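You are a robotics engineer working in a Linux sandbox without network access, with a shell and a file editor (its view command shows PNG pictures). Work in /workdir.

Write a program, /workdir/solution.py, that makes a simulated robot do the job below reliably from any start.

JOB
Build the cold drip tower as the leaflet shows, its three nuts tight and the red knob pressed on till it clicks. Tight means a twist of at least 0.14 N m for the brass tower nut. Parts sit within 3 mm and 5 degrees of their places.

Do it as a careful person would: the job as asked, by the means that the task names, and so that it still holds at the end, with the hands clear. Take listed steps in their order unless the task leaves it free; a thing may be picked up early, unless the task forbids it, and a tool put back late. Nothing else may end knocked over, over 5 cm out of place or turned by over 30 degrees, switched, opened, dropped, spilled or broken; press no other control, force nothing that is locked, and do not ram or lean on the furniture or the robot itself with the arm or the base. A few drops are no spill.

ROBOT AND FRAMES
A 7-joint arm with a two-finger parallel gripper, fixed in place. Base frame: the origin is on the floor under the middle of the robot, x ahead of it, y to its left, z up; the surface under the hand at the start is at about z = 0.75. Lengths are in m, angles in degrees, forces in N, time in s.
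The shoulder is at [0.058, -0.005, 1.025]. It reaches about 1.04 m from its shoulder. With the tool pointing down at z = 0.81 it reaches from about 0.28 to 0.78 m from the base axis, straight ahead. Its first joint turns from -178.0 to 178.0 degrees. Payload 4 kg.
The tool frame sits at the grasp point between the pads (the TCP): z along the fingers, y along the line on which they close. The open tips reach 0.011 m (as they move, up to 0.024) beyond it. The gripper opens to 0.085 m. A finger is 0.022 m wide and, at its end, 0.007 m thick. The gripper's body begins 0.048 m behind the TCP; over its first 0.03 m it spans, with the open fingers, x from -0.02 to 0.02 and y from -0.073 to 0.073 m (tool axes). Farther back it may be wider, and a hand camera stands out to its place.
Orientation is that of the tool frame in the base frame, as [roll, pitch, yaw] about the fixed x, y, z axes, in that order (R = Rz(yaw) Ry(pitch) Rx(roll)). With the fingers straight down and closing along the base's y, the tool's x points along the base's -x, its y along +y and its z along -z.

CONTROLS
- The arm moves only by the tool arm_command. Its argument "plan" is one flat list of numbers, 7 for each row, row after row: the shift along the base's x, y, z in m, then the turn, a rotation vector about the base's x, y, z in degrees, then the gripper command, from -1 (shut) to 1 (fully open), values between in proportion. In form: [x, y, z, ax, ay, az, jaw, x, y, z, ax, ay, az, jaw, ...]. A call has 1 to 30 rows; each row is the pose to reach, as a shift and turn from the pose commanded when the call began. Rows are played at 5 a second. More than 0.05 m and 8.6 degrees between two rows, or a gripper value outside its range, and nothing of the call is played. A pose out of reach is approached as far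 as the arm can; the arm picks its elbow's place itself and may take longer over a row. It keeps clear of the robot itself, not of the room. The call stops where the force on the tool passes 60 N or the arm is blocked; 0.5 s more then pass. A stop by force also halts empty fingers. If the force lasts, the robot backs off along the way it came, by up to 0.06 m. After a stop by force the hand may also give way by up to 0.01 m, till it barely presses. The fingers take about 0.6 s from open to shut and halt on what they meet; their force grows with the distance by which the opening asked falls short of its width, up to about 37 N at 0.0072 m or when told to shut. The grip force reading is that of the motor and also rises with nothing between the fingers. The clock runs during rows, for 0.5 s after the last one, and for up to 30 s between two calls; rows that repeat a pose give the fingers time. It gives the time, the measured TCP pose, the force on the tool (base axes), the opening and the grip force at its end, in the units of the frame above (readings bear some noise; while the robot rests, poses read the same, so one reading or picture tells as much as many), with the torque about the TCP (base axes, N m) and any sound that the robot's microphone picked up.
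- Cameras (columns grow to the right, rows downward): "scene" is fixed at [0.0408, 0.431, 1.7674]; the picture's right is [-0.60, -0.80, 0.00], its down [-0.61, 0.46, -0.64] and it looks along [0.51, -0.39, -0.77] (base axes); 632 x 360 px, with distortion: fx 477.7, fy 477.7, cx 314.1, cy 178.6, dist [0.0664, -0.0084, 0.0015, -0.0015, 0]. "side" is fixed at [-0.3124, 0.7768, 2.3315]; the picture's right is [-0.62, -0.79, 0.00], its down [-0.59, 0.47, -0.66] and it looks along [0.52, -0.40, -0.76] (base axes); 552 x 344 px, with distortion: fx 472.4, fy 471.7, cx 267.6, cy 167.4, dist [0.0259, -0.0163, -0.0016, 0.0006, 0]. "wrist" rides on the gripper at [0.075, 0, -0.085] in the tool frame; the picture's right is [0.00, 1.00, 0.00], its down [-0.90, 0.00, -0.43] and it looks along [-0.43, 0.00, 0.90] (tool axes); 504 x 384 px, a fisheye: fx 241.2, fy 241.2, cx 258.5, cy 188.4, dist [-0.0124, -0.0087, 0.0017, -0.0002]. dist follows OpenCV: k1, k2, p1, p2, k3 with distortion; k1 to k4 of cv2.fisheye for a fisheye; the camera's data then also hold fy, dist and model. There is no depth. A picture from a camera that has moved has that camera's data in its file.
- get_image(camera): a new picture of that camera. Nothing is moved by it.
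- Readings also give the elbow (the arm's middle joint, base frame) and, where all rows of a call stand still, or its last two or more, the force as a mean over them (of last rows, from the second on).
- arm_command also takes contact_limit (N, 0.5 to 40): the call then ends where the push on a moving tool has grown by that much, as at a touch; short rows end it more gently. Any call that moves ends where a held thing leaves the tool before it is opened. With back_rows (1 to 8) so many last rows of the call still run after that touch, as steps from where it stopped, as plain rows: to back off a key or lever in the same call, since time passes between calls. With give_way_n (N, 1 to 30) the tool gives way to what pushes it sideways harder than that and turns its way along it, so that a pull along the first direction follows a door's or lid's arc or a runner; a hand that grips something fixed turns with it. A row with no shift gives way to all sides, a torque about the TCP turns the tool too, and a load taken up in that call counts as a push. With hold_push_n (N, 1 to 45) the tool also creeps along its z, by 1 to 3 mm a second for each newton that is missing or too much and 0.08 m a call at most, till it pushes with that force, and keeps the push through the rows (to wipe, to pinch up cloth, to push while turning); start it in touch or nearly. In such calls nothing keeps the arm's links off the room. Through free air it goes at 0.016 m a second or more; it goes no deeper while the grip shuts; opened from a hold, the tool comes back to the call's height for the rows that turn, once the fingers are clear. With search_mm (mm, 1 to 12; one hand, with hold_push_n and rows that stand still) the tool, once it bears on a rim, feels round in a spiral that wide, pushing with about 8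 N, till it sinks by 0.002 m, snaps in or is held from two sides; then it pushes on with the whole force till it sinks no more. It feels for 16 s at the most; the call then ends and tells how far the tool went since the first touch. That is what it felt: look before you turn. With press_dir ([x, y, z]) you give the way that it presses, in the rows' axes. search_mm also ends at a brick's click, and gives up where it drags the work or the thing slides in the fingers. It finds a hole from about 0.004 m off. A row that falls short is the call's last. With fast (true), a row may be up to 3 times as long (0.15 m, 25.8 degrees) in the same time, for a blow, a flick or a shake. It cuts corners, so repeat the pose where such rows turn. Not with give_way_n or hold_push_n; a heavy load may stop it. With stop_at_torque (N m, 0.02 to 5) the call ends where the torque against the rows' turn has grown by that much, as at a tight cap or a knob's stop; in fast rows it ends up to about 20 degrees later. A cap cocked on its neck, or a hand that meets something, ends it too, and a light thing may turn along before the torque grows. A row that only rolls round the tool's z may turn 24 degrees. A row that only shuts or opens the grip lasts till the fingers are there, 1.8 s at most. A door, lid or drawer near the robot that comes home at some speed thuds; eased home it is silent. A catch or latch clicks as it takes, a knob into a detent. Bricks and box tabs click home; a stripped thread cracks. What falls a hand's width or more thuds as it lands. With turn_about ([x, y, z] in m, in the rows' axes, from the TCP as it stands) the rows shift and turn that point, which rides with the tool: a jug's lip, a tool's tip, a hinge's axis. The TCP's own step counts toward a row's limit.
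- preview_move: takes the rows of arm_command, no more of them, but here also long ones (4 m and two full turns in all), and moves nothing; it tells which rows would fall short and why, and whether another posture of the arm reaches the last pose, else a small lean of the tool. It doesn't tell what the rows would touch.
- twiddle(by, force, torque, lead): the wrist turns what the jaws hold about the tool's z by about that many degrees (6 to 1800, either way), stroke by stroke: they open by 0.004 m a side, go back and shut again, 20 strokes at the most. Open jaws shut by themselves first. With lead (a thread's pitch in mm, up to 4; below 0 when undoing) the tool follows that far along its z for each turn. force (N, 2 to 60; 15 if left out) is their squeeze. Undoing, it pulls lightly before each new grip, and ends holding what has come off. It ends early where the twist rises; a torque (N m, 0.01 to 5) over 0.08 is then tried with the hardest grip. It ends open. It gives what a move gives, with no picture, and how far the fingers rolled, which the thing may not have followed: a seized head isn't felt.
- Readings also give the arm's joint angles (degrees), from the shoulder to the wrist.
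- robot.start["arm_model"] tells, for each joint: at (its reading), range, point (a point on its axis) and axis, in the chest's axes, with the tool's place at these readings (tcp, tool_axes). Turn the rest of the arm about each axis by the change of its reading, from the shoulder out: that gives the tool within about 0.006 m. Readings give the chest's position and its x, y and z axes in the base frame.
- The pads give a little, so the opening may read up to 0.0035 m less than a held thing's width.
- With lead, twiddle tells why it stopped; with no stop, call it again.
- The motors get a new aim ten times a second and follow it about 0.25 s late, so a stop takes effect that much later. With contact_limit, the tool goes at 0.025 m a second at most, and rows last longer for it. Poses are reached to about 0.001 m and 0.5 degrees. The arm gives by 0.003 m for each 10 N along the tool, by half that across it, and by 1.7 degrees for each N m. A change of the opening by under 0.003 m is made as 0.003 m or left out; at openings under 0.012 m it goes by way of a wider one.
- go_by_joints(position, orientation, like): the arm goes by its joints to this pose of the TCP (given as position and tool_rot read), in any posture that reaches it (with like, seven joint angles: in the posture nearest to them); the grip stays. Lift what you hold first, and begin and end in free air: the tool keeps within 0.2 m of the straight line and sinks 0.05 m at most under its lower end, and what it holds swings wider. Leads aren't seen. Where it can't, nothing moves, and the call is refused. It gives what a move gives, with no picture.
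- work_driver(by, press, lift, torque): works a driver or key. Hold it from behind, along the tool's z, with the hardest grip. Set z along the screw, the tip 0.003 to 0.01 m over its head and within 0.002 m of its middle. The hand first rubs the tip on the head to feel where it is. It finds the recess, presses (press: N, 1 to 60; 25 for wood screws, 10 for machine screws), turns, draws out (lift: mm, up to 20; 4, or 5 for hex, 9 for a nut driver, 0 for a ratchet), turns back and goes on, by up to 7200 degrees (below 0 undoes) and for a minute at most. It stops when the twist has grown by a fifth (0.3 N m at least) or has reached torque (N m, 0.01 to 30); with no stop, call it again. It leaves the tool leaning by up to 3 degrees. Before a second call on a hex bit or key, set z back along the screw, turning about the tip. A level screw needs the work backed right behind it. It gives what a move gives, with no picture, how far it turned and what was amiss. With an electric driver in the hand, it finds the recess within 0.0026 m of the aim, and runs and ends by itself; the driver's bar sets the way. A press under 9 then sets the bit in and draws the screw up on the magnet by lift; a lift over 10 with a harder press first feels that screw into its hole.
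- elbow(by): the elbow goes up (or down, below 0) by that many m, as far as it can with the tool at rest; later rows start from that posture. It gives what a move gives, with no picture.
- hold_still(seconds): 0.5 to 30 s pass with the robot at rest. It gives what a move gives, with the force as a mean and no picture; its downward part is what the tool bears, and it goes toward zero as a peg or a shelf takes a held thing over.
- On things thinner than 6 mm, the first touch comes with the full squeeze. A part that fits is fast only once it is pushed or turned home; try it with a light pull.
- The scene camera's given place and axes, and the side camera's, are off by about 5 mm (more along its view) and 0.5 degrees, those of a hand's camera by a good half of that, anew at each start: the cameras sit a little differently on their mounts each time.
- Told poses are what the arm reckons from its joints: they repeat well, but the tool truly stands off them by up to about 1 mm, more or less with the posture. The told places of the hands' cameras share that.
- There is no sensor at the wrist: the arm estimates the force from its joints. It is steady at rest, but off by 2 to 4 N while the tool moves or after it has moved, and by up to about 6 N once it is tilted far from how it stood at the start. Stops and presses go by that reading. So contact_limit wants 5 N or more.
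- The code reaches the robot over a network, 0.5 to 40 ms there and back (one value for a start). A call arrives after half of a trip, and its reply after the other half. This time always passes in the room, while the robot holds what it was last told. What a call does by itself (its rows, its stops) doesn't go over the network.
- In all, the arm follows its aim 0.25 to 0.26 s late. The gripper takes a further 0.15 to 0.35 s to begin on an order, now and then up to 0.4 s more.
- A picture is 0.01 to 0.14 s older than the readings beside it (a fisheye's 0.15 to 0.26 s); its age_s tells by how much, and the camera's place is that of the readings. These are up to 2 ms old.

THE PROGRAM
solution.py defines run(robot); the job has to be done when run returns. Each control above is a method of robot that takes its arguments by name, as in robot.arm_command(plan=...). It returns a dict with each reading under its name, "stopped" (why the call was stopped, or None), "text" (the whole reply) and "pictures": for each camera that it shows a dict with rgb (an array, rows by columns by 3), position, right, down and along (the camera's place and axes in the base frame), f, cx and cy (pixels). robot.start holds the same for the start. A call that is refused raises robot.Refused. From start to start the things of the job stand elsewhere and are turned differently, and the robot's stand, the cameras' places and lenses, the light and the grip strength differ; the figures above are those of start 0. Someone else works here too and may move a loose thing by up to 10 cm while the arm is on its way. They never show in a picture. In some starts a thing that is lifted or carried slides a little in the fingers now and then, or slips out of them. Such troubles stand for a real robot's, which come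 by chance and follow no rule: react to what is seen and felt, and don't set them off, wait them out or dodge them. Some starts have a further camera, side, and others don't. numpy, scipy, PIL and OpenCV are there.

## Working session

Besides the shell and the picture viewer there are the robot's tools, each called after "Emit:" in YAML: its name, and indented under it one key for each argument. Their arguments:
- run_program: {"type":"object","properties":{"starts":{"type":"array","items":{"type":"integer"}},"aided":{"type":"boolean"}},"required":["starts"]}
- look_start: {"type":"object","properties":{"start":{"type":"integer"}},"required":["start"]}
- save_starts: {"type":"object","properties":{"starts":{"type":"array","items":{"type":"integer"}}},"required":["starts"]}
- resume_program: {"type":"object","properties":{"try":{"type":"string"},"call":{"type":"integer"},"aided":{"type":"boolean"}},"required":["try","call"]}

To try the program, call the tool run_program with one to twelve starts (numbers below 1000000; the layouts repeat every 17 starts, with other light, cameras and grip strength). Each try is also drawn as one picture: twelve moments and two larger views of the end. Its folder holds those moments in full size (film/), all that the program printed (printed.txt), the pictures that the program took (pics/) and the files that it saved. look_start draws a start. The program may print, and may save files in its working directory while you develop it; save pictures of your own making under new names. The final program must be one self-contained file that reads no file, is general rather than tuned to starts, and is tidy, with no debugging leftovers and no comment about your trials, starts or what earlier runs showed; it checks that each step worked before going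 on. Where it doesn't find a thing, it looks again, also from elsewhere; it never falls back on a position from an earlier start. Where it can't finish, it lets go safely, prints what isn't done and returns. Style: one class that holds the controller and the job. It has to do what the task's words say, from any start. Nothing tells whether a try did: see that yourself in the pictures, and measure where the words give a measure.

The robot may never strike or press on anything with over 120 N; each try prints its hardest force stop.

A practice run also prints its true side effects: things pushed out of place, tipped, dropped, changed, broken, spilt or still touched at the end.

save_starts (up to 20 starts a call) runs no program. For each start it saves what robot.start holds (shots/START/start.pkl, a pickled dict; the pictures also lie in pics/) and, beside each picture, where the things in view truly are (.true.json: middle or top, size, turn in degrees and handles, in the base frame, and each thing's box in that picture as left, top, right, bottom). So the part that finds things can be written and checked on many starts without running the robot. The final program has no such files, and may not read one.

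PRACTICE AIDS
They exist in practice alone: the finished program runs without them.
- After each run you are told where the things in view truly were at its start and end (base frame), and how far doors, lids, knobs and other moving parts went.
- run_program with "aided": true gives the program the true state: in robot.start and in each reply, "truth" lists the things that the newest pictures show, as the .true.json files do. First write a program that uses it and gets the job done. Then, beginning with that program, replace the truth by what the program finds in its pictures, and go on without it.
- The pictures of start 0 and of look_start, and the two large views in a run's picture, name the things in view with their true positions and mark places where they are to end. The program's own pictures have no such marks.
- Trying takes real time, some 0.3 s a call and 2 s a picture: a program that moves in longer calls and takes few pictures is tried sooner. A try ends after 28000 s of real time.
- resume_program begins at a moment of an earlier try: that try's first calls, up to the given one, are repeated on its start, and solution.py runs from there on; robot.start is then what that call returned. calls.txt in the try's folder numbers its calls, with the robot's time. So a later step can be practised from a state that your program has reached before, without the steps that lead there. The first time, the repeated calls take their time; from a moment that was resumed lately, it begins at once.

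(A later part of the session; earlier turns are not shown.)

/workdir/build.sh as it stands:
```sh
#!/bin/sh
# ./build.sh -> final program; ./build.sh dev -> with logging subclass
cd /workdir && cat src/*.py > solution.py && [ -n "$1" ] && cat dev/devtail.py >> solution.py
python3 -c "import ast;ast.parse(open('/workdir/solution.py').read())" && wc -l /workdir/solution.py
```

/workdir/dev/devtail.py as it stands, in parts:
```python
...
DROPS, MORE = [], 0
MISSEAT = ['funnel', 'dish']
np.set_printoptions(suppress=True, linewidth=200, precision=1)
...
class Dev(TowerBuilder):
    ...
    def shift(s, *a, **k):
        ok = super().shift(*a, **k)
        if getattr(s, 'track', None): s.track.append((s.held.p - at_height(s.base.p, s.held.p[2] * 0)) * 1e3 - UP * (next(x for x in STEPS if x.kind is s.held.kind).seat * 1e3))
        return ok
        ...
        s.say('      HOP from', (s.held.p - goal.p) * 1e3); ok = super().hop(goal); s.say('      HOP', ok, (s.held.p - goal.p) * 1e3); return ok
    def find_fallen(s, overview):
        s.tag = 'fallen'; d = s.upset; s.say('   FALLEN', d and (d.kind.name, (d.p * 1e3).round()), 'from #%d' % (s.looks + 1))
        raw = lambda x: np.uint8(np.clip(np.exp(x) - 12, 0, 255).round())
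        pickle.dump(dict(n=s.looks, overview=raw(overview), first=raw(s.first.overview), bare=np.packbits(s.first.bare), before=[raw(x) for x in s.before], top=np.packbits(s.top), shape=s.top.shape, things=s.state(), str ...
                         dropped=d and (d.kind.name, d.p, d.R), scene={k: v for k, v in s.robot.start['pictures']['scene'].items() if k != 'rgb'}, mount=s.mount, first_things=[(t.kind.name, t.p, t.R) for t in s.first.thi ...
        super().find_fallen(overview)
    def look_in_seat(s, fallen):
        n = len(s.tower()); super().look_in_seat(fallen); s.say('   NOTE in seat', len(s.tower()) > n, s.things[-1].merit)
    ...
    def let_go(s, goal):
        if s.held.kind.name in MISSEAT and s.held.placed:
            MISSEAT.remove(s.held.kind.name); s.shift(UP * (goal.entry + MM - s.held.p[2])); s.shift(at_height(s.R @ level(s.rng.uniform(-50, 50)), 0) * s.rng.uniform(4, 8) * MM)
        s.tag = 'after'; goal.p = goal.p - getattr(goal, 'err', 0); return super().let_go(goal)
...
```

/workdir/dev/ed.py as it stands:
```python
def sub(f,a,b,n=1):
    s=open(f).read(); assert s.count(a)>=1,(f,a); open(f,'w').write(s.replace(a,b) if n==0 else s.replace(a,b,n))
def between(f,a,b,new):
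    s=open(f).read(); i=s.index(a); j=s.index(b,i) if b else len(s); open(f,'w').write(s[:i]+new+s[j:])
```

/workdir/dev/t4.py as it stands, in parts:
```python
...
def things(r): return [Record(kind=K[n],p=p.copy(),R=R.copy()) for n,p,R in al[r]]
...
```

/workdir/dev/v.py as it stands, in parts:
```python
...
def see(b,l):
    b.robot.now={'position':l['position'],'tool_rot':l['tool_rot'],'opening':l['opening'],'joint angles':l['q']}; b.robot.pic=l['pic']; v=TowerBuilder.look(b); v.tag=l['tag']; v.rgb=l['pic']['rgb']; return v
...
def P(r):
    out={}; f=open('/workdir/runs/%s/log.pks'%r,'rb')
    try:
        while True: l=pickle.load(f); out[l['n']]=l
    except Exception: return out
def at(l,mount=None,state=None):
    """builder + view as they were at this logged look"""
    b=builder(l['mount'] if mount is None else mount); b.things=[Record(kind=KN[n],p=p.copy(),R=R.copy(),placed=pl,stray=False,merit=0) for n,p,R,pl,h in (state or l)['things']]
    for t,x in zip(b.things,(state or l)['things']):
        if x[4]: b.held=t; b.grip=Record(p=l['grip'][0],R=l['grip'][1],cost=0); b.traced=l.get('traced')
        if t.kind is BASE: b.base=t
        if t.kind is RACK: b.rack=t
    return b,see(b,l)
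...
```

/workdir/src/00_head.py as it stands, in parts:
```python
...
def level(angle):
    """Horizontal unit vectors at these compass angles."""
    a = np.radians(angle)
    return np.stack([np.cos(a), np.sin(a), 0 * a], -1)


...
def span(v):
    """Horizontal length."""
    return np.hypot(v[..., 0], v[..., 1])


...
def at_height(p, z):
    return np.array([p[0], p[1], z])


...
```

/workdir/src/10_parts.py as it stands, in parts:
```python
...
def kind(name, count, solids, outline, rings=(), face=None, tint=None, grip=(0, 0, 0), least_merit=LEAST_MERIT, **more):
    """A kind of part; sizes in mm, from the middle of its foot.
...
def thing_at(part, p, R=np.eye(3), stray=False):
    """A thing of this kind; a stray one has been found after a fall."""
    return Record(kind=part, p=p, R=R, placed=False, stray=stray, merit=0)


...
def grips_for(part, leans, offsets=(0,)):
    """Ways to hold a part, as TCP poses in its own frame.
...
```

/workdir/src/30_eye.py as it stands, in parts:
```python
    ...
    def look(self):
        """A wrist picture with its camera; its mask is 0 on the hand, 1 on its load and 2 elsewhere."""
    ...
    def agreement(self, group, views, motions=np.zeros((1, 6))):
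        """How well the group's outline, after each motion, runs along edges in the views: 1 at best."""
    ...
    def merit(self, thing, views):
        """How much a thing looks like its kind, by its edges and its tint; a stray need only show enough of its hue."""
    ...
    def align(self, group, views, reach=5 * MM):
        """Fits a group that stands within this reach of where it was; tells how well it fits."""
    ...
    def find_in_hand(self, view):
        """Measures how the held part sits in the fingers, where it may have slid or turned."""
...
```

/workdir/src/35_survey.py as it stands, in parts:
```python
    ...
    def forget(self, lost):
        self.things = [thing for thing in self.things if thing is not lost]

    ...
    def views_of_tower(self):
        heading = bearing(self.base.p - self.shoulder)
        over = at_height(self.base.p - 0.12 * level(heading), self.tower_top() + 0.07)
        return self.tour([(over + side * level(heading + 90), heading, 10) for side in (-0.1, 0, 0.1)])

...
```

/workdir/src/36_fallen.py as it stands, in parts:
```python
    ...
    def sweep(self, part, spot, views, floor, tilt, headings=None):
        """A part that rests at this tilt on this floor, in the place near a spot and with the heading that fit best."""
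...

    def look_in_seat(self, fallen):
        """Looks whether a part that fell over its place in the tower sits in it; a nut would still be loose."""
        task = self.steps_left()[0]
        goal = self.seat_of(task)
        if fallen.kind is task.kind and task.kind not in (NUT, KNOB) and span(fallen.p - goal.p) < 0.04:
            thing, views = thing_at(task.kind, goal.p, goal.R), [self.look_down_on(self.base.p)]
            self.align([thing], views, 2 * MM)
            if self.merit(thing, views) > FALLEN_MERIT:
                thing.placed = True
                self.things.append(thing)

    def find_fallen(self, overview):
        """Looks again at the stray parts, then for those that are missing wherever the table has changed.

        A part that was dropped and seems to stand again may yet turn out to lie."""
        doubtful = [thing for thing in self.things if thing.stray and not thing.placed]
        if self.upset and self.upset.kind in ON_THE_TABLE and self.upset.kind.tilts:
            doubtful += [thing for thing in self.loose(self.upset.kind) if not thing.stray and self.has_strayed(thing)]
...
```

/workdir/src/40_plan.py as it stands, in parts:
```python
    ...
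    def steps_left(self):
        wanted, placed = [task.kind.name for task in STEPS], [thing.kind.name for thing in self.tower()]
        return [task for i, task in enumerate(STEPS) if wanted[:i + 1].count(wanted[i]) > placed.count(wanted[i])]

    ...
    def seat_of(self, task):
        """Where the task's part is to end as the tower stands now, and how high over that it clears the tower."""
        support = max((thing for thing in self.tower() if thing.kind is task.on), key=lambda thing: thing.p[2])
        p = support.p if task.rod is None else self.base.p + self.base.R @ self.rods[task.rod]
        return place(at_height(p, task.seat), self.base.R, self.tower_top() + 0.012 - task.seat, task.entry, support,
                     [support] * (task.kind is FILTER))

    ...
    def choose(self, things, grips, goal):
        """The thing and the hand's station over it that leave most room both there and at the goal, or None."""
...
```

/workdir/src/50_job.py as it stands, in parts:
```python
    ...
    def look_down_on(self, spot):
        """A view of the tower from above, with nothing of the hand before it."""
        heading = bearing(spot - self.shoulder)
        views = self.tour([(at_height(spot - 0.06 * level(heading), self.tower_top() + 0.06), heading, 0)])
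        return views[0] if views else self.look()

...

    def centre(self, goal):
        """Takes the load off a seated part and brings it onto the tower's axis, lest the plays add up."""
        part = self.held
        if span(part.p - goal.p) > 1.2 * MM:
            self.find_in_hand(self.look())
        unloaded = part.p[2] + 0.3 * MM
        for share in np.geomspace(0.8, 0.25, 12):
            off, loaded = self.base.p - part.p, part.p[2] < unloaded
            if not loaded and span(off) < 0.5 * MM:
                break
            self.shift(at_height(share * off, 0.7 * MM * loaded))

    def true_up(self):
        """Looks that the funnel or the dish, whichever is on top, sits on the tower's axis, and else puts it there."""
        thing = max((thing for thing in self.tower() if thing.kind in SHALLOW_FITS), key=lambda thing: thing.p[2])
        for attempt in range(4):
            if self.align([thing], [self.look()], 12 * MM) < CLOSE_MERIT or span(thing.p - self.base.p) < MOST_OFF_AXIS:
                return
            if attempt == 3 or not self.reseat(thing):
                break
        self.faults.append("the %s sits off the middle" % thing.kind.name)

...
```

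```bash
cd /workdir && cat > /tmp/e.py <<'E'
import sys; sys.path.insert(0,'dev')
from ed import *
between('src/50_job.py','    def centre(self, goal):','    def true_up','''    def centre(self, goal):
        """Eases a seated part up, onto the tower's axis, lest the plays add up, and down on its seat again."""
        part = self.held
        if span(part.p - goal.p) > 1.2 * MM:
            self.find_in_hand(self.look())
        unloaded = part.p[2] + 0.3 * MM
        for share in np.geomspace(0.8, 0.25, 12):
            off, loaded = self.base.p - part.p, part.p[2] < unloaded
            if not loaded and span(off) < 0.5 * MM:
                break
            self.shift(at_height(share * off, 0.7 * MM * loaded))
        for _ in range(6):
            if part.p[2] > unloaded - 0.1 * MM:
                self.shift(-UP * 0.7 * MM)

''')
between('src/36_fallen.py','    def look_in_seat(self, fallen):','    def find_fallen','''    def look_in_seat(self, fallen):
        """Looks whether a part that fell over its place sits in it, or stands on the shelf beside it.

        A nut or the knob would still be loose, and does not count."""
        task = self.steps_left()[0]
        goal = self.seat_of(task)
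        if fallen.kind is task.kind and task.kind not in (NUT, KNOB) and span(fallen.p - goal.p) < 0.04:
            thing, views = thing_at(task.kind, goal.p, goal.R), [self.look_down_on(self.base.p)]
            self.align([thing], views, 2 * MM)
            thing.placed = self.merit(thing, views) > FALLEN_MERIT
            if not thing.placed and task.on is SHELF:
                views += self.views_of_tower()
                thing = self.sweep(task.kind, goal.p, views, task.entry, 0)
            if self.merit(thing, views) > FALLEN_MERIT:
                self.things.append(thing)

''')
E
python3 /tmp/e.py; cat > dev/t87.py <<'E'
from v import *
lg=P('043_start64')
b,v=at(lg[86]); views=[v]+[see(b,lg[n]) for n in (87,88,89)]
b.forget([t for t in b.things if t.kind is AMBER][0])
b.rods=ROD_CIRCLE*level(THIRDS)
task=b.steps_left()[0]; goal=b.seat_of(task); print(task.kind.name)
t=thing_at(task.kind,goal.p,goal.R); b.align([t],views[:1],2*MM); print('seat',b.merit(t,views[:1]))
t=b.sweep(task.kind,goal.p,views,task.entry,0); print(t.p*1e3,b.merit(t,views),b.agreement([t],views))
b.things.append(t); b.room=b.room*0+1
b.now['joint angles']=lg[89]['q']
c=b.choose([t],grips_for(task.kind,task.leans,task.offsets),goal); print(c and (c[1].gap,c[1].rise,c[1].p))
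E
cd dev; python3 t87.py; grep -n "def merit" -A22 ../src/30_eye.py; grep -n "def centre" -A14 devtail.py
```

```text
amber glass
seat 0.1276166502341347
[512.02 -23.69 878.  ] 0.4276779040992405 [0.43]
(np.float64(0.012), np.float64(0.052), array([ 0.51, -0.02,  0.94]))
183:    def merit(self, thing, views):
184-        """How much a thing looks like its kind, by its edges and its tint; a stray need only show enough of its hue."""
185-        kind, merit = thing.kind, self.agreement([thing], views)[0] - self.distrust(thing)
186-        if kind.tint is None:
187-            return merit
188-        tint, hue = self.tint(thing, views), np.array(kind.tint[1:])
189-        if thing.stray:
190-            return merit - 0.4 * np.clip((0.6 * hue - tint[1:]) @ hue / max(hue @ hue, 0.09), 0, 1)
191-        return merit - 1.5 * np.maximum(np.abs(tint - kind.tint) - kind.tint_spread, 0).sum()
192-
193-    @staticmethod
194-    def nearest(views, spot, count=8):
195-        return sorted(views, key=lambda view: span(view.eye - spot))[:count]
196-
197-    def fitted(self, part, spot, views):
198-        """A part of this kind, fitted to the nearest views of a spot on the table."""
199-        thing = thing_at(part, at_height(spot, part.stands_at))
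200-        near = self.nearest(views, spot)
201-        if part.three_armed:
202-            self.search([thing], near, ([0, 0, 0, 0, 0, 60], 60))
203-        self.fit([[thing]], near, ON_TABLE)
204-        thing.merit = self.merit(thing, near)
205-        return thing
69:    def centre(s, goal):
70-        s.track = [(s.held.p - at_height(s.base.p, goal.p[2])) * 1e3]; super().centre(goal); s.say('   CENTRE', s.held.kind.name, *s.track, 'F', s.force); s.track = None
71-        v = s.look(); b = Record(**vars(s.base)); g = [Record(**vars(t)) for t in s.tower()]; s.fit([g], [v], ON_TABLE / 6, (1.5, 1.25))
72-        s.say('   CENTRED held', s.true(s.held), 'base', s.true(s.base), 'resight', (g[0].p - b.p)[:2] * 1e3)
73-    def shift(s, *a, **k):
74-        ok = super().shift(*a, **k)
75-        if getattr(s, 'track', None): s.track.append((s.held.p - at_height(s.base.p, s.held.p[2] * 0)) * 1e3 - UP * (next(x for x in STEPS if x.kind is s.held.kind).seat * 1e3))
76-        return ok
77-    def true_up(s):
78-        s.tag = 'trueup'; s.say('TRUEUP'); super().true_up(); s.say('TRUEUP end', *['%s %s' % (t.kind.name, (t.p - s.base.p)[:2] * 1e3) for t in s.tower() if t.kind in LOOSE_FITS])
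79-    def draw_out(s, goal):
80-        ok = super().draw_out(goal); s.say('   NOTE draw_out', ok); return ok
81-    def sight_tower(s, view, support):
82-        if s.held.kind.name in OVER:
83-            OVER.remove(s.held.kind.name); s.say('DROP', s.held.kind.name, s.held.p * 1e3); s.set_jaws(s.width + 0.012); s.rest(); s.set_jaws(0); raise RuntimeError('dropped on purpose')
```

```bash
cd /workdir && cat > /tmp/e.py <<'E'
import sys; sys.path.insert(0,'dev')
from ed import *
sub('src/36_fallen.py','''            if self.merit(thing, views) > FALLEN_MERIT:
                self.things.append(thing)

    def find_fallen''','''            if thing.placed or thing.stray and self.merit(thing, views) > CLOSE_MERIT:
                self.things.append(thing)

    def find_fallen''')
sub('dev/devtail.py',"* s.rng.uniform(4, 8) * MM)","* s.rng.uniform(4, 8) * MM * (2 if s.held.kind.glass else 1))")
sub('dev/devtail.py',"MISSEAT = ['funnel', 'dish']","MISSEAT = ['amber glass', 'blue glass']")
sub('dev/devtail.py',"level(s.rng.uniform(-50, 50))","level(s.rng.uniform(-10, 10))")
E
python3 /tmp/e.py; cat > dev/t88.py <<'E'
from v import *
lg=P('043_start64')
b,v=at(lg[78]); views=[v]
b.rods=ROD_CIRCLE*level(THIRDS)
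task=b.steps_left()[0]; goal=b.seat_of(task); print(task.kind.name)
t=b.sweep(task.kind,goal.p,views,task.entry,0); print(t.p*1e3,b.merit(t,views),b.agreement([t],views))
E
cd dev; python3 t88.py; cd ..; ./build.sh dev
```

```text
amber glass
[485.08   3.65 878.  ] 0.43409950772095746 [0.43]
1991 /workdir/solution.py
```

Emit:
run_program:
  starts: [10,54,102,64]
  aided: true

```text
start 10: the program ran to its end; ended at 4861 s after 2218 calls; force stops 0; side effects: none; picture: runs/048_start10/film.png
truly, at the start (base frame, m): tower base middle [0.484, -0.436, 0.877], turned -128.0 degrees; wooden pillar middle [0.608, -0.149, 0.81], turned -157.0 degrees; wooden pillar middle [0.628, -0.197, 0.81], turned -157.0 degrees; wooden pillar middle [0.561, -0.168, 0.81], turned -157.0 degrees; ring shelf middle [0.697, -0.055, 0.756], turned 34.0 degrees; wooden pillar middle [0.582, -0.216, 0.81], turned -157.0 degrees; wooden pillar middle [0.515, -0.188, 0.81], turned -157.0 degrees; wooden pillar middle [0.535, -0.236, 0.81], turned -157.0 degrees; ring shelf middle [0.802, -0.331, 0.756], turned 0.0 degrees; banded carafe middle [0.319, -0.492, 0.785], turned -124.0 degrees; carafe funnel middle [0.164, -0.629, 0.758], turned 166.0 degrees; amber grounds glass middle [0.326, -0.708, 0.781], turned -104.0 degrees; steel filter middle [0.339, -0.602, 0.777], turned -121.0 degrees; spreader dish middle [0.027, -0.639, 0.757], turned 107.0 degrees; blue water glass middle [0.232, -0.767, 0.789], turned 167.0 degrees; valve needle middle [0.481, -0.23, 0.812], turned -157.0 degrees
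truly, at the end (base frame, m): tower base middle [0.482, -0.402, 0.877], turned -114.0 degrees; wooden pillar middle [0.476, -0.34, 0.816], turned -158.0 degrees; wooden pillar middle [0.627, -0.197, 0.81], turned -157.0 degrees; wooden pillar middle [0.431, -0.438, 0.816], turned -146.0 degrees; ring shelf middle [0.481, -0.386, 0.872], turned 6.0 degrees; wooden pillar middle [0.581, -0.217, 0.81], turned -157.0 degrees; wooden pillar middle [0.538, -0.428, 0.816], turned 152.0 degrees; wooden pillar middle [0.535, -0.236, 0.81], turned -157.0 degrees; ring shelf middle [0.802, -0.331, 0.756], turned 0.0 degrees; banded carafe middle [0.482, -0.402, 0.801], turned -149.0 degrees; carafe funnel middle [0.482, -0.403, 0.837], turned 162.0 degrees; amber grounds glass middle [0.191, -0.569, 0.777], turned 170.0 degrees; steel filter middle [0.482, -0.403, 0.869], turned 159.0 degrees; spreader dish middle [0.482, -0.377, 0.894], turned -144.0 degrees; blue water glass middle [0.232, -0.767, 0.789], turned 167.0 degrees; valve needle middle [0.481, -0.23, 0.812], turned -157.0 degrees
Mishap: the filter is not in its place
Mishap: the filter that fell is not to be seen
Mishap: the dish is not in its place
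Mishap: the dish that fell is not to be seen
Mishap: the dish that fell is not to be seen
Mishap: the dish that fell is not to be seen
Mishap: the dish that fell is not to be seen
Mishap: the dish that fell is not to be seen
Mishap: the dish that fell is not to be seen
Mishap: the dish that fell is not to be seen
Mishap: the dish that fell is not to be seen
Not done: the dish is not in; the pillar is not in; the pillar is not in; the pillar is not in; the shelf is not in; the nut is not in; the nut is not in; the nut is not in; the blue glass is not in; the needle is not in; the lid is not in; the knob is not in

start 54: the program ran to its end; ended at 3740 s after 1842 calls; force stops 0; side effects: drip chamber broken; picture: runs/048_start54/film.png
truly, at the start (base frame, m): tower base middle [0.478, -0.418, 0.877], turned -127.0 degrees; wooden pillar middle [0.569, -0.108, 0.81], turned -172.0 degrees; wooden pillar middle [0.576, -0.159, 0.81], turned -172.0 degrees; wooden pillar middle [0.519, -0.114, 0.81], turned -172.0 degrees; ring shelf middle [0.808, -0.222, 0.756], turned -49.0 degrees; wooden pillar middle [0.526, -0.166, 0.81], turned -172.0 degrees; wooden pillar middle [0.47, -0.121, 0.81], turned -172.0 degrees; wooden pillar middle [0.477, -0.173, 0.81], turned -172.0 degrees; ring shelf middle [0.686, -0.351, 0.756], turned 118.0 degrees; banded carafe middle [0.31, -0.245, 0.785], turned 167.0 degrees; carafe funnel middle [0.221, -0.337, 0.758], turned 75.0 degrees; amber grounds glass middle [0.237, -0.584, 0.781], turned 2.0 degrees; steel filter middle [0.322, -0.627, 0.777], turned 22.0 degrees; spreader dish middle [0.155, -0.636, 0.757], turned -134.0 degrees; blue water glass middle [0.188, -0.818, 0.789], turned 36.0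 degrees; valve needle middle [0.426, -0.153, 0.812], turned -172.0 degrees
truly, at the end (base frame, m): tower base middle [0.478, -0.386, 0.877], turned -123.0 degrees; wooden pillar middle [0.481, -0.324, 0.816], turned 150.0 degrees; wooden pillar middle [0.574, -0.162, 0.81], turned -174.0 degrees; wooden pillar middle [0.422, -0.414, 0.816], turned -150.0 degrees; ring shelf middle [0.808, -0.222, 0.756], turned -49.0 degrees; wooden pillar middle [0.525, -0.168, 0.81], turned -173.0 degrees; wooden pillar middle [0.529, -0.419, 0.816], turned 138.0 degrees; wooden pillar middle [0.475, -0.174, 0.81], turned -172.0 degrees; ring shelf middle [0.479, -0.371, 0.872], turned -3.0 degrees; banded carafe middle [0.478, -0.387, 0.801], turned 119.0 degrees; carafe funnel middle [0.478, -0.386, 0.837], turned 47.0 degrees; amber grounds glass middle [-4.395, -2.068, -59.993], turned -106.0 degrees; steel filter middle [0.121, -0.37, 0.762], turned 8.0 degrees; spreader dish middle [0.155, -0.636, 0.757], turned -134.0 degrees; blue water glass middle [0.188, -0.818, 0.789], turned 36.0 degrees; valve needle middle [0.425, -0.154, 0.812], turned -172.0 degrees
Mishap: the shelf is not between the fingers
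Mishap: the filter is not in its place
Mishap: the filter that fell is not to be seen
Mishap: the filter that fell is not to be seen
Mishap: the filter that fell is not to be seen
Mishap: the filter that fell is not to be seen
Mishap: the filter that fell is not to be seen
Mishap: the filter that fell is not to be seen
Mishap: the filter that fell is not to be seen
Mishap: the filter that fell is not to be seen
Not done: the filter is not in; the dish is not in; the pillar is not in; the pillar is not in; the pillar is not in; the shelf is not in; the nut is not in; the nut is not in; the nut is not in; the blue glass is not in; the needle is not in; the lid is not in; the knob is not in

start 102: the program ran to its end; ended at 3573 s after 1689 calls; force stops 0; side effects: drip filter on the floor; drip chamber broken; picture: runs/048_start102/film.png
truly, at the start (base frame, m): tower base middle [0.655, -0.029, 0.877], turned -90.0 degrees; wooden pillar middle [0.491, 0.281, 0.81], turned -86.0 degrees; wooden pillar middle [0.543, 0.285, 0.81], turned -86.0 degrees; wooden pillar middle [0.495, 0.232, 0.81], turned -86.0 degrees; ring shelf middle [0.709, 0.169, 0.756], turned 1.0 degrees; wooden pillar middle [0.546, 0.235, 0.81], turned -86.0 degrees; wooden pillar middle [0.498, 0.182, 0.81], turned -86.0 degrees; wooden pillar middle [0.55, 0.185, 0.81], turned -86.0 degrees; ring shelf middle [0.883, 0.308, 0.756], turned -64.0 degrees; banded carafe middle [0.804, 0.046, 0.785], turned 158.0 degrees; carafe funnel middle [0.446, -0.01, 0.758], turned 152.0 degrees; amber grounds glass middle [0.502, -0.301, 0.781], turned -12.0 degrees; steel filter middle [0.378, -0.431, 0.777], turned -137.0 degrees; spreader dish middle [0.492, -0.166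, 0.757], turned -172.0 degrees; blue water glass middle [0.723, -0.485, 0.789], turned 110.0 degrees; valve needle middle [0.527, 0.136, 0.812], turned -86.0 degrees
truly, at the end (base frame, m): tower base middle [0.624, -0.064, 0.877], turned -104.0 degrees; wooden pillar middle [0.685, -0.079, 0.816], turned -13.0 degrees; wooden pillar middle [0.542, 0.284, 0.81], turned -86.0 degrees; wooden pillar middle [0.607, -0.004, 0.816], turned -115.0 degrees; ring shelf middle [0.62, -0.048, 0.872], turned 16.0 degrees; wooden pillar middle [0.546, 0.234, 0.81], turned -86.0 degrees; wooden pillar middle [0.581, -0.108, 0.816], turned -106.0 degrees; wooden pillar middle [0.549, 0.184, 0.81], turned -86.0 degrees; ring shelf middle [0.883, 0.308, 0.756], turned -64.0 degrees; banded carafe middle [0.623, -0.065, 0.801], turned 10.0 degrees; carafe funnel middle [0.622, -0.065, 0.837], turned 78.0 degrees; amber grounds glass middle [-1.595, -4.653, -60.03], turned -88.0 degrees; steel filter middle [-0.499, -0.591, 0.012], turned 167.0 degrees; spreader dish middle [0.492, -0.166, 0.757], turned -172.0 degrees; blue water glass middle [0.723, -0.485, 0.789], turned 110.0 degrees; valve needle middle [0.527, 0.135, 0.812], turned -86.0 degrees
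Mishap: the filter is not in its place
Mishap: the filter that fell is not to be seen
Mishap: the filter that fell is not to be seen
Mishap: the filter that fell is not to be seen
Mishap: the filter that fell is not to be seen
Mishap: the filter that fell is not to be seen
Mishap: no filter is to be had
Mishap: no filter is to be had
Mishap: no filter is to be had
Not done: the filter is not in; the dish is not in; the pillar is not in; the pillar is not in; the pillar is not in; the shelf is not in; the nut is not in; the nut is not in; the nut is not in; the blue glass is not in; the needle is not in; the lid is not in; the knob is not in

start 64: the program ran to its end; ended at 4009 s after 1756 calls; force stops 0; side effects: none; picture: runs/048_start64/film.png
truly, at the start (base frame, m): tower base middle [0.487, -0.002, 0.877], turned 0.0 degrees; wooden pillar middle [0.423, 0.268, 0.81], turned -78.0 degrees; wooden pillar middle [0.474, 0.279, 0.81], turned -78.0 degrees; wooden pillar middle [0.433, 0.219, 0.81], turned -78.0 degrees; ring shelf middle [0.398, 0.429, 0.756], turned -98.0 degrees; wooden pillar middle [0.484, 0.23, 0.81], turned -78.0 degrees; wooden pillar middle [0.443, 0.17, 0.81], turned -78.0 degrees; wooden pillar middle [0.494, 0.181, 0.81], turned -78.0 degrees; ring shelf middle [0.792, 0.229, 0.756], turned 21.0 degrees; banded carafe middle [0.731, -0.12, 0.785], turned -57.0 degrees; carafe funnel middle [0.564, -0.205, 0.758], turned -97.0 degrees; amber grounds glass middle [0.466, -0.27, 0.781], turned 125.0 degrees; steel filter middle [0.554, -0.483, 0.777], turned 108.0 degrees; spreader dish middle [0.573, -0.344, 0.757], turned 30.0 degrees; blue water glass middle [0.696, -0.427, 0.789], turned -74.0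 degrees; valve needle middle [0.479, 0.129, 0.812], turned -78.0 degrees
truly, at the end (base frame, m): tower base middle [0.485, -0.003, 0.877], turned 0.0 degrees; wooden pillar middle [0.539, -0.035, 0.816], turned -19.0 degrees; wooden pillar middle [0.474, 0.278, 0.81], turned -78.0 degrees; wooden pillar middle [0.485, 0.059, 0.816], turned -96.0 degrees; ring shelf middle [0.498, -0.011, 0.872], turned -120.0 degrees; wooden pillar middle [0.484, 0.229, 0.81], turned -78.0 degrees; wooden pillar middle [0.431, -0.033, 0.816], turned -112.0 degrees; wooden pillar middle [0.494, 0.18, 0.81], turned -78.0 degrees; ring shelf middle [0.792, 0.229, 0.756], turned 21.0 degrees; banded carafe middle [0.486, -0.001, 0.801], turned 41.0 degrees; carafe funnel middle [0.486, -0.002, 0.837], turned -3.0 degrees; amber grounds glass middle [0.479, -0.009, 0.901], turned -70.0 degrees; steel filter middle [0.471, -0.343, 0.777], turned -50.0 degrees; spreader dish middle [0.574, -0.344, 0.757], turned 30.0 degrees; blue water glass middle [0.696, -0.427, 0.789], turned -74.0 degrees; valve needle middle [0.479, 0.128, 0.812], turned -78.0 degrees
Mishap: the carafe is not where it was seen
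Mishap: stopped in row 3: the held thing left the tool; the commanded pose is now the measured one
Mishap: stopped in row 13: the held thing left the tool; the commanded pose is now the measured one
Mishap: the filter does not go into its place
Mishap: the filter does not go into its place
Mishap: the filter does not go into its place
Mishap: the filter does not go into its place
Mishap: the filter does not go into its place
Mishap: the filter does not go into its place
Mishap: the filter does not go into its place
Mishap: the filter does not stand where it was put
Not done: the filter is not in; the dish is not in; the pillar is not in; the pillar is not in; the pillar is not in; the shelf is not in; the nut is not in; the nut is not in; the nut is not in; the blue glass is not in; the needle is not in; the lid is not in; the knob is not in
```

```bash
cd /workdir && for s in 10 54 102 64; do echo == $s; grep -n -A14 "CENTRE amber" runs/048_start$s/dev.txt | head -16 | cut -c1-260; done
```

```text
== 10
126: 578    CENTRE amber glass [ 0.1 -0.6  0.4] [ 0.2 -0.5  0.4] [ 0.1 -0.3  0.5] [-0.   0.2  0.5] [-0.   0.2  0.5] [-0.   0.1  0.5] [-0.2  0.4  0.5] [-0.2  0.3  0.5] [-0.2  0.2  1.5] [-0.5  0.2  0.5] F [-1.7 -1.3 -0.3]
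127- 578    CENTRED held TRUE-EST [ 0.7  0.1 -0.5] tilt 0 base TRUE-EST [-0.7 -0.4  0. ] tilt 0 yaw 0.6 resight [-0.3  0.1]
128- 587    #74 confirm base 8 agree 0.46 moved [-0.3  0.2] -0.0 TRUE-EST [-0.4 -0.6  0. ] tilt 0 yaw 0.6
129- 587    #74 confirm amber glass 1 agree 0.33 moved [ 2.6 -1.7] -0.0 TRUE-EST [ 8.6 -5.8 14. ] tilt 0
130- 595    #77 confirm base 8 agree 0.49 moved [-0.4  0.1] 0.1 TRUE-EST [-0.  -0.7  0. ] tilt 0 yaw 0.5
131- 595    #77 confirm base 8 agree 0.20 moved [ 6.5 -9.4] 6.7 TRUE-EST [-397.9 -354.5    0. ] tilt 0 yaw 27.7
132- 595    #77 confirm amber glass 1 agree 0.27 moved [ 1.2 -0. ] 0.0 TRUE-EST [ 7.8 -5.9 14. ] tilt 0
133- 595 PICK filter [ 340.2 -601.8] lean 0 gap 12.0 [-65.  58.   0.  45.  -0.  76.   0.] real 529 call 413
134- 610    #78 confirm filter 1 agree 0.55 moved [-0.3 -0.7] -0.0 TRUE-EST [-0.9  0.5  0. ] tilt 0
135- 613    #79 confirm filter 1 agree 0.63 moved [-0.1  0.7] 0.0 TRUE-EST [-0.8 -0.2  0. ] tilt 0
136- 618       gripped TRUE-EST [-0.5 -0.9  0. ] tilt 1 traced 67 grip-plan [-0.3 -0.3 -0.1]
137- 619       #81 lifted agree 0.49 TRUE-EST [-1.  -0.   0.2] tilt 1
138- 625    #82 sight agree 0.55 amber glass agree 0.37 moved [ 0.2 -0.1] off base [ 4.1 -1.9] TRUE-EST [ 7.6 -5.7 14. ] tilt 0
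139- 625       in hand agree 0.60>0.63 moved [-0.1 -0.1  0.1] turn(tool) [-0.  0. -0.] w11.5 TRUE-EST [-0.6 -0.2  0.3] tilt 1
140- 630       down to [ 0.   0.1 62.6]
== 54
142: 667    CENTRE amber glass [ 0.2  0.1 -0.2] [0.1 0.1 0.3] [0.1 0.  0.3] [ 0.2  0.1 -0.2] F [-1.1  1.7  2.2]
143- 668    CENTRED held TRUE-EST [ 1.1 -0.3  0.2] tilt 0 base TRUE-EST [0.3 0.7 0. ] tilt 0 yaw 0.5 resight [-0.2 -0. ]
144- 675    #83 confirm base 8 agree 0.46 moved [-0.5  0.3] 0.3 TRUE-EST [0.8 0.4 0. ] tilt 0 yaw 0.2
145- 675    #83 confirm amber glass 1 agree 0.33 moved [ 2.  -3.1] 0.0 TRUE-EST [ 9.7 -7.3 14. ] tilt 0
146- 682    #86 confirm base 8 agree 0.52 moved [-0.2 -0.1] 0.1 TRUE-EST [1.1 0.5 0. ] tilt 0 yaw 0.2
147- 682    #86 confirm base 8 agree 0.22 moved [  9.3 -12.5] 5.3 TRUE-EST [-372.3 -367.3    0. ] tilt 0 yaw 20.5
148- 682    #86 confirm amber glass 1 agree 0.26 moved [ 1.2 -0.2] -0.0 TRUE-EST [ 8.7 -7.1 14. ] tilt 0
149- 682 PICK filter [ 321.4 -627.6] lean 0 gap 12.0 [-67.  62.   0.  38.  -0.  80.  47.] real 634 call 466
150- 693    #87 confirm filter 1 agree 0.67 moved [-0.2 -0.7] -0.0 TRUE-EST [0.8 1.3 0. ] tilt 0
151- 696    #88 confirm filter 1 agree 0.69 moved [-0.1  0. ] -0.0 TRUE-EST [0.9 1.3 0. ] tilt 0
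152- 701       gripped TRUE-EST [1.  0.5 0. ] tilt 1 traced 67 grip-plan [ 0.3  0.  -0.6]
153- 702       #90 lifted agree 0.61 TRUE-EST [0.3 0.3 0.9] tilt 1
154- 707    #91 sight agree 0.58 amber glass agree 0.41 moved [ 0.5 -0.3] off base [ 3.4 -3.5] TRUE-EST [ 8.2 -6.8 14. ] tilt 0
155- 707       in hand agree 0.61>0.62 moved [-0.1 -0.1  0. ] turn(tool) [-0.  -0.1 -0. ] w11.5 TRUE-EST [0.6 0.6 0.8] tilt 1
156- 711       down to [ 0.3  0.1 63.4]
== 102
109: 528    CENTRE amber glass [ 0.7 -0.1 -0.1] [-0.4  0.3  0.9] [-0.3  0.3  1. ] [-0.1  0.5  0. ] F [-0.1  0.6  1. ]
110- 529    CENTRED held TRUE-EST [ 0.5  0.4 -0. ] tilt 0 base TRUE-EST [-1.6 -0.1  0. ] tilt 0 yaw -0.2 resight [-0.4 -0. ]
111- 536    #68 confirm base 8 agree 0.46 moved [-0.7 -0.2] -0.4 TRUE-EST [-0.9  0.1  0. ] tilt 0 yaw 0.1
112- 536    #68 confirm amber glass 1 agree 0.30 moved [ 3.5 -1.4] 0.0 TRUE-EST [12.3  0.3 14. ] tilt 0
113- 543    #71 confirm base 8 agree 0.51 moved [-0.   0.1] 0.3 TRUE-EST [-0.9 -0.   0. ] tilt 0 yaw -0.2
114- 543    #71 confirm base 8 agree 0.19 moved [ 9.1 -2.8] -0.9 TRUE-EST [ -29.9 -596.5    0. ] tilt 0 yaw 1.5
115- 543    #71 confirm amber glass 1 agree 0.27 moved [1.2 0.4] 0.0 TRUE-EST [11.  -0.2 14. ] tilt 0
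116- 543 PICK filter [ 379.7 -430.2] lean 0 gap 12.0 [-54.  41.  -0.  83.   0.  57.  -1.] real 499 call 363
117- 556    #72 confirm filter 1 agree 0.74 moved [-0.8 -1.3] -0.0 TRUE-EST [-0.8  0.4  0. ] tilt 0
118- 559    #73 confirm filter 1 agree 0.79 moved [-0.3  0.3] 0.0 TRUE-EST [-0.6  0.1  0. ] tilt 0
119- 564       gripped TRUE-EST [-0.2  0.2  0. ] tilt 1 traced 62 grip-plan [ 0.7 -0.7 -0.1]
120- 565       #75 lifted agree 0.49 TRUE-EST [-0.6  0.3  0.7] tilt 1
121- 571    #76 sight agree 0.53 amber glass agree 0.32 moved [ 0.5 -0.2] off base [ 5.  -0.8] TRUE-EST [10.6 -0.1 14. ] tilt 0
122- 571       in hand agree 0.51>0.53 moved [ 0.3 -0.2 -0.1] turn(tool) [0.  0.2 0. ] w11.6 TRUE-EST [-0.7 -0.1 -0.1] tilt 1
123- 576       down to [-0.1 -0.2 63.1]
== 64
158: 790    CENTRE amber glass [0.1 0.4 0.5] [-0.8 -0.1  1. ] [0.2 0.7 1.1] [0.2 0.6 1.1] [0.3 0.6 1.1] [-0.2 -1.   0.7] [-0.   0.6  1.7] [-0.   0.4  1.7] [-0.   0.4  1.6] [0.1 0.4 0.4] F [ 0.   0.9 -0.2]
159- 791    CENTRED held TRUE-EST [ 0.8 -0.4 -0.5] tilt 0 base TRUE-EST [-0.1 -1.   0. ] tilt 0 yaw 0.6 resight [ 0.  -0.3]
160- 798    #94 confirm base 8 agree 0.51 moved [-0.2  0.3] -0.1 TRUE-EST [ 0.1 -1.3  0. ] tilt 0 yaw 0.7
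161- 798    #94 confirm amber glass 1 agree 0.40 moved [-0.8  1.1] -0.0 TRUE-EST [-6.4  3.4  8. ] tilt 39
162- 798 PICK filter [ 554.1 -481. ] lean 0 gap 12.0 [-44.  64.   0.  33.  -0.  83. -46.] real 790 call 507
163- 806    #95 confirm filter 1 agree 0.84 moved [-0.3 -1.2] -0.0 TRUE-EST [ 0.2 -0.7  0. ] tilt 0
164- 810    #96 confirm filter 1 agree 0.85 moved [-0.2  0.1] -0.0 TRUE-EST [ 0.3 -0.8  0. ] tilt 0
165- 815       gripped TRUE-EST [-0.7 -1.   0. ] tilt 1 traced 65 grip-plan [ 1.  -0.3 -0.5]
166- 816       #98 lifted agree 0.69 TRUE-EST [-0.8 -1.3  0.1] tilt 1
167- 819       > heard: thud | stopped in row 13: the held thing left the tool | 'thud' foot [ 531.1 -329.9 1056.8] F [-0.9  0.4  0.7] w0.0
168- 819 MISHAP stopped in row 13: the held thing left the tool; the commanded pose is now the measured one
169- 822 SURVEY from #99
170- 853       by joints True [ 71.   7.  53.   1.  24.  -5. -27.]
171- 854    #105 confirm base 8 agree 0.43 moved [-0.4  0.4] 0.3 TRUE-EST [ 0.5 -1.7  0. ] tilt 0 yaw 0.4
172- 854    #105 confirm base 8 agree 0.43 moved [-0.   0.5] -0.1 TRUE-EST [ 0.5 -1.7  0. ] tilt 0 yaw 0.4
```

```bash
cd /workdir && cat src/30_eye.py
```

```text
    # ------------------------------------------------------------------ seeing

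    def look(self):
        """A wrist picture with its camera; its mask is 0 on the hand, 1 on its load and 2 elsewhere."""
        self.rest()
        picture = self.robot.get_image(camera="wrist")["pictures"]["wrist"]
        view = remounted(Record(
            image=cv2.GaussianBlur(np.asarray(picture["rgb"], np.float32), (0, 0), 0.6), R=axes_of(picture),
            eye=np.array(picture["position"]), f=np.array([picture["f"], picture["fy"]]),
            centre=np.array([picture["cx"], picture["cy"]]), dist=list(picture["dist"])), self.mount)
        view.mask = np.zeros(view.image.shape[:2], np.uint8)
        cv2.circle(view.mask, view.centre.astype(int).tolist(), int(1.02 * view.f[0]), 2, -1)
        for value, spheres in ((1, self.load_shape()), (0, hand_shape(self.width))):
            rays = spheres[:, :3] @ self.R.T + self.p - view.eye
            ahead = rays @ view.R[:, 2] > 0.02
            sizes = spheres[:, 3] / np.linalg.norm(rays, axis=1) * view.f[0] + 3
            for pixel, size in zip(project(view, view.eye + rays)[ahead], sizes[ahead]):
                cv2.circle(view.mask, pixel.round().astype(int).tolist(), int(size), value, -1)
        view.mask[:3] = 0
        view.field = edge_field(view.image, view.mask > 0)
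        return view

    def overview(self):
        """The picture of the fixed camera, in logarithms."""
        picture = self.robot.get_image(camera="scene")["pictures"]["scene"]
        return np.float16(np.log(cv2.GaussianBlur(np.asarray(picture["rgb"], np.float32), (0, 0), 0.8) + 12))

    def in_sight(self, view, points, pixels, group):
        """Which points of a group are hidden neither by the hand nor by anything opaque."""
        if group[0] is self.held:
            return lookup(view.mask, pixels[None], cv2.INTER_NEAREST)[0] > 0
        columns = self.columns([thing for thing in self.things if thing.kind.glass or tilt_of(thing) > 3])
        rays, offsets = (view.eye - points)[:, None], columns[:, :2] - points[:, None, :2]
        below_top = np.minimum((columns[:, 3] - 2.5 * MM - points[:, 2:]) / np.maximum(rays[..., 2], MM), 1)
        nearest = np.minimum(np.maximum((offsets * rays[..., :2]).sum(2) / (span(rays) ** 2 + 1e-9), 0), below_top)
        hidden = (below_top > 0) & (span(offsets - nearest[..., None] * rays[..., :2]) < columns[:, 2] - 1.5 * MM)
        return (lookup(view.mask, pixels[None], cv2.INTER_NEAREST)[0] == 2) & ~hidden.any(1)

    def outline_of(self, group):
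        return turned(self.traced, self.held.R) if group[0] is self.held else joint_outline(group)

    def agreement(self, group, views, motions=np.zeros((1, 6))):
        """How well the group's outline, after each motion, runs along edges in the views: 1 at best."""
        outline, total, count = self.outline_of(group), np.zeros(len(motions)), np.zeros(len(motions))
        for view in views:
            points, pixels, _, facing = trace(view, outline, group[0].p[None], np.eye(3)[None])
            seen = facing[0] & self.in_sight(view, points[0], pixels[0], group) | (np.abs(motions[:, 3:]).max() > 30)
            for batch in np.array_split(np.arange(len(motions)), len(motions) // 100 + 1) if seen.any() else ():
                poses = group[0].p + motions[batch, :3], turn(motions[batch, 3:])
                _, pixels, normals, facing = trace(view, outline[seen], *poses)
                facing &= lookup(view.mask, pixels, cv2.INTER_NEAREST) > (group[0] is not self.held)
                (cos, sin), (u, v) = np.moveaxis(lookup(view.field, pixels), 2, 0), np.moveaxis(normals, 2, 0)
                total[batch] += (facing * (cos * (u * u - v * v) + sin * 2 * u * v)).sum(1)
                count[batch] += facing.sum(1)
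        return total / (count + 6)

    def search(self, group, views, *ranges):
        """Moves the group to the best place on a grid; each range is a largest motion and a number of steps."""
        shares = np.array(list(itertools.product(*[np.arange(-steps, steps + 1) / steps for _, steps in ranges])))
        motions = shares @ np.array([motion for motion, _ in ranges])
        merit = self.agreement(group, views, motions) - 0.02 * np.linalg.norm(shares, axis=1)
        displace(group, motions[merit.argmax()])

    def fit(self, groups, views, freedom, reaches=(2.5, 1.5, 1.25), calibrate=False):
        """Moves each group till its outline lies on the edges in the views; can also move the camera's mount.

        The rows of freedom are the motions that a group may have, each as large as is likely."""
        n, probes = len(freedom), np.vstack([np.zeros(6), freedom / 100])
        moved = np.zeros(n * len(groups) + 6)
        for reach in reaches:
            slopes, gaps, weights = [np.zeros((0, len(moved)))], [[]], [[]]
            for (i, group), view in itertools.product(enumerate(groups), views):
                poses = group[0].p + probes[:, :3], turn(probes[:, 3:])
                points, pixels, normals, facing = trace(view, self.outline_of(group), *poses)
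                seen = facing[0] & self.in_sight(view, points[0], pixels[0], group)
                if not seen.any():
                    continue
                points, pixels, normals = points[0, seen], pixels[:, seen], normals[0, seen]
                slope = np.zeros((len(points), len(moved)))
                slope[:, n * i:n * i + n] = 100 * ((pixels[1:] - pixels[0]) * normals).sum(2).T
                for k, change in enumerate(MOUNT_DOUBT / 100 if calibrate else ()):
                    slope[:, k - 6] = 100 * ((project(remounted(view, change), points) - pixels[0]) * normals).sum(1)
                gap, weight = nearest_edges(view, pixels[0], normals, reach)
                slopes.append(slope), gaps.append(gap), weights.append(weight)
            J, gap, weight, step = np.vstack(slopes), np.hstack(gaps), np.hstack(weights), 0 * moved
            for _ in range(6):
                trusted = J.T * weight / (1 + ((gap - J @ step) / (0.3 * reach)) ** 2)
                step = np.linalg.solve(trusted @ J + np.eye(len(moved)), trusted @ gap - moved)
            moved += step
            for i, group in enumerate(groups):
                displace(group, step[n * i:n * i + n] @ freedom)
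            if calibrate:
                self.mount = self.mount + step[-6:] @ MOUNT_DOUBT
                views[:] = [remounted(view, step[-6:] @ MOUNT_DOUBT) for view in views]

    def from_above(self, views, z):
        """Each view redrawn on the map at this height: the map's window, the picture, and where it is valid."""
        for view in views:
            column, row = ((view.eye - MAP[0, 0])[:2] / CELL).astype(int)
            half = int(1.35 * (view.eye[2] - z) / CELL)
            window = np.s_[max(row - half, 0):row + half, max(column - half, 0):column + half]
            pixels = np.vstack([np.float32(project(view, rows + UP * z)) for rows in np.array_split(MAP[window], 12)])
            mask = cv2.erode(lookup(view.mask, pixels, cv2.INTER_NEAREST), np.ones((3, 3)))
            slant = span(MAP[window] - view.eye) / (view.eye[2] - z)
            yield window, lookup(view.image, pixels), np.float32((mask == 2) * np.clip(1.4 - slant, 0, 1))

    def edges_at(self, views, z):
        """The edges that the views would show on the map if all lay at this height."""
        sums = np.zeros((*MAP.shape[:2], 3), np.float32)
        for window, image, weight in self.from_above(views, z):
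            sums[window] += np.dstack([edge_field(image, weight > 0) * weight[..., None], weight])
        return np.float16(sums[..., :2] / (sums[..., 2:] + 0.3))

    def ring_map(self, kind, views, levels, foot):
        """For each cell of the map, how well the kind's circles would run along edges if it stood there this high."""
        maps = []
        for radius, height in kind.rings:
            step = round((foot + height) / (3 * MM))
            if step not in levels:
                levels[step] = self.edges_at(views, step * 3 * MM)
            maps.append(match_ring(levels[step], radius))
        return np.mean(maps, 0)

    def peaks(self, likely, count, apart):
        """The cells at which a map is highest, each some way off the others."""
        for _ in range(count):
            cell = np.unravel_index(likely.argmax(), likely.shape)
            self.paint(likely, [(*MAP[cell][:2], 0, 0)], apart, -1)
            yield cell

    def tint(self, thing, views):
        """Brightness, redness and yellowness of a thing's face, as logarithms against the table round it."""
        face = thing.p + thing.kind.face[:, :3] @ thing.R.T
        rings = [at_height(thing.p, TABLE) + (thing.kind.radius + margin) * level(np.arange(0, 360, 10))
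                 for margin in (0.012, 0.06)]
        tints = []
        for view in views:
            shades = []
            for points, enough in zip((face, *rings), (0.5, 0.5, 0.15)):
                pixels = project(view, points)
                seen = self.in_sight(view, points, pixels, [thing])
                if seen.mean() > enough and (shades or points is face):
                    shades.append(np.median(np.log(lookup(view.image, pixels[None])[0, seen] + 12) @ OPPONENTS, 0))
            if len(shades) > 1 and span(thing.p - view.eye) < view.eye[2] - TABLE:
                tints.append(shades[0] - shades[1])
        without_glare = sorted(tints, key=lambda tint: tint[0])[:len(tints) // 2 + 1]
        return np.median(without_glare, 0) if tints else np.zeros(3)

    def table_hues(self, views):
        """As from_above for the table's height, with greenness and redness in place of the picture."""
        for window, image, weight in self.from_above(views, TABLE):
            yield window, np.log(cv2.blur(image, (3, 3)) + 12) @ np.float32([[-1, 1], [2, -1], [-1, 0]]), weight

    def map_table(self, views):
        """Finds the bare table by its colour, and from it the top's extent and the room that the arm has."""
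        near_base, votes = span(MAP - self.base.p) < 0.25, np.zeros(MAP.shape[:2])
        usual = np.median(np.vstack([hues[near_base[window] & (weight > 0.3)]
                                     for window, hues, weight in self.table_hues(views)]), 0)
        for window, hues, weight in self.table_hues(views):
            green, red = np.moveaxis(hues - usual, 2, 0)
            votes[window] += weight * np.where((green > -0.1) & (red < 0.22), 1, -0.6)
        self.bare = cv2.medianBlur(np.uint8(votes > 0), 5)
        self.paint(self.bare, self.columns(), 0.012)
        outlines, _ = cv2.findContours(cv2.morphologyEx(self.bare, cv2.MORPH_OPEN, np.ones((7, 7))), cv2.RETR_EXTERNAL,
                                       cv2.CHAIN_APPROX_SIMPLE)
        top = cv2.drawContours(0 * self.bare, [max(outlines, key=cv2.contourArea)], 0, 1, -1)
        self.top = cv2.morphologyEx(top, cv2.MORPH_CLOSE, cv2.getStructuringElement(cv2.MORPH_ELLIPSE, (61, 61)))
        ways, distances = level(np.arange(0, 360, 0.25)), np.arange(0.2, 1.3, CELL)
        on_top = lookup(self.top, cell_of(self.shoulder + ways[:, None] * distances[:, None]), cv2.INTER_NEAREST) > 0
        beyond = np.maximum.accumulate(on_top, 1) & ~on_top & (distances > ARM_ROOM)
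        ends = np.where(beyond.any(1), distances[beyond.argmax(1)], ARM_ROOM)
        room = cv2.fillPoly(0 * top, [cell_of(self.shoulder + ways * ends[:, None]).round().astype(np.int32)], 1)
        self.room = cv2.distanceTransform(room, cv2.DIST_L2, 5) * CELL

    @staticmethod
    def paint(cells, columns, margin, value=1):
        """Marks on a map the ground that these columns take up."""
        for x, y, radius, _ in columns:
            centre = cell_of(np.array([x, y])).round().astype(int).tolist()
            cv2.circle(cells, centre, int((radius + margin) / CELL), value, -1)

    def merit(self, thing, views):
        """How much a thing looks like its kind, by its edges and its tint; a stray need only show enough of its hue."""
        kind, merit = thing.kind, self.agreement([thing], views)[0] - self.distrust(thing)
        if kind.tint is None:
            return merit
        tint, hue = self.tint(thing, views), np.array(kind.tint[1:])
        if thing.stray:
            return merit - 0.4 * np.clip((0.6 * hue - tint[1:]) @ hue / max(hue @ hue, 0.09), 0, 1)
        return merit - 1.5 * np.maximum(np.abs(tint - kind.tint) - kind.tint_spread, 0).sum()

    @staticmethod
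    def nearest(views, spot, count=8):
        return sorted(views, key=lambda view: span(view.eye - spot))[:count]

    def fitted(self, part, spot, views):
        """A part of this kind, fitted to the nearest views of a spot on the table."""
        thing = thing_at(part, at_height(spot, part.stands_at))
        near = self.nearest(views, spot)
        if part.three_armed:
            self.search([thing], near, ([0, 0, 0, 0, 0, 60], 60))
        self.fit([[thing]], near, ON_TABLE)
        thing.merit = self.merit(thing, near)
        return thing

    def distrust(self, thing):
        """What counts against a find: that the hand has come there in vain, or that it is far off the part's way."""
        in_vain = sum(decoy.kind is thing.kind and span(decoy.p - thing.p) < 0.015 for decoy in self.decoys)
        origins = [first.p for first in self.first.things if first.kind is thing.kind] if self.first else []
        distance = span(np.array([self.base.p, *origins]) - thing.p).min() if origins else 0
        return 0.15 * in_vain + 0.6 * max(distance - 0.35, 0)

    def find(self, parts, views, where):
        """Adds as many parts of these kinds as are missing and show, from the places where their rings stand out."""
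        found, levels = [], {}
        for part in filter(self.missing, parts):
            likely = self.ring_map(part, views, levels, part.stands_at) * where
            self.paint(likely, self.columns(), 0.7 * part.solids[0, 2], -1)
            cells = self.peaks(likely, sum(other.count for other in parts) + 7, max(part.radius, 0.02))
            found += [self.fitted(part, MAP[cell], views) for cell in cells]
        for thing in sorted(found, key=lambda thing: -thing.merit):
            columns = self.columns()
            apart = np.all(span(columns[:, :2] - thing.p[:2]) > columns[:, 2] + 0.5 * thing.kind.solids[0, 2])
            if apart and thing.merit > thing.kind.least_merit and self.missing(thing.kind):
                self.things.append(thing)

    def align(self, group, views, reach=5 * MM):
        """Fits a group that stands within this reach of where it was; tells how well it fits."""
        steps = 5 if reach <= 5 * MM else int(reach / 1.5 / MM)
        ranges = [([reach, 0, 0, 0, 0, 0], steps), ([0, reach, 0, 0, 0, 0], steps)]
        if group[0].kind.three_armed:
            ranges.append(([0, 0, 0, 0, 0, 0.6 * reach / MM], steps // 2))
        self.search(group, views, *ranges)
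        self.fit([group], views, ON_TABLE)
        return self.agreement(group, views)[0]

    def note_grip(self):
        self.grip = Record(p=(self.p - self.held.p) @ self.held.R, R=self.held.R.T @ self.R, cost=0)

    def trace_load(self, view):
        """Notes the edges of the part that has just been gripped, exactly where they show."""
        part = self.held
        outline = joint_outline([part])
        points, pixels, normals, facing = (v[0] for v in trace(view, outline, part.p[None], np.eye(3)[None]))
        gap, weight = nearest_edges(view, pixels, normals, 1.5)
        side = 0.1 * MM * unit(np.cross(outline[:, 3:6], points - view.eye))
        points = points + side * (gap / ((project(view, points + side) - pixels) * normals).sum(1))[:, None]
        clear = facing & (weight > 0.3) & self.in_sight(view, points, pixels, [part])
        self.traced = np.hstack([(points - part.p) @ part.R, outline[:, 3:6] @ part.R, 0 * outline[:, 6:]])[clear]

    def find_in_hand(self, view):
        """Measures how the held part sits in the fingers, where it may have slid or turned."""
        part, (x, y, z) = self.held, self.R.T
        pads = self.p + z * (tip_reach(self.width) - part.kind.grip_depth / 2)

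        def swing(axis, degrees):
            return np.r_[np.cross(axis * np.radians(degrees), part.p - pads), axis * degrees]

        across, down = np.r_[np.cross(y, part.R[:, 2]) * MM, 0, 0, 0], np.r_[-part.R[:, 2] * MM, 0, 0, 0]
        yaws = range(-8, 9) if part.kind.three_armed else [0]
        slips = np.array(list(itertools.product(np.arange(-1, 13, 0.5), yaws)))
        motions = np.vstack([slips @ [down, swing(UP, 1)], np.outer(np.arange(-2.5, 2.6, 0.25), across)])
        merit = self.agreement([part], [view], motions)
        if merit.max() > merit[:len(slips)][np.abs(slips).max(1) <= 1].max() + 0.065:
            displace([part], motions[merit.argmax()])
        freedom = [0.3 * across, 0.5 * down, np.r_[0.2 * MM * y, 0, 0, 0], swing(y, 0.5)]
        freedom += [swing(UP, 1), swing(x, 0.3)] * part.kind.three_armed
        self.fit([[part]], [view], np.array(freedom))
        self.note_grip()
```

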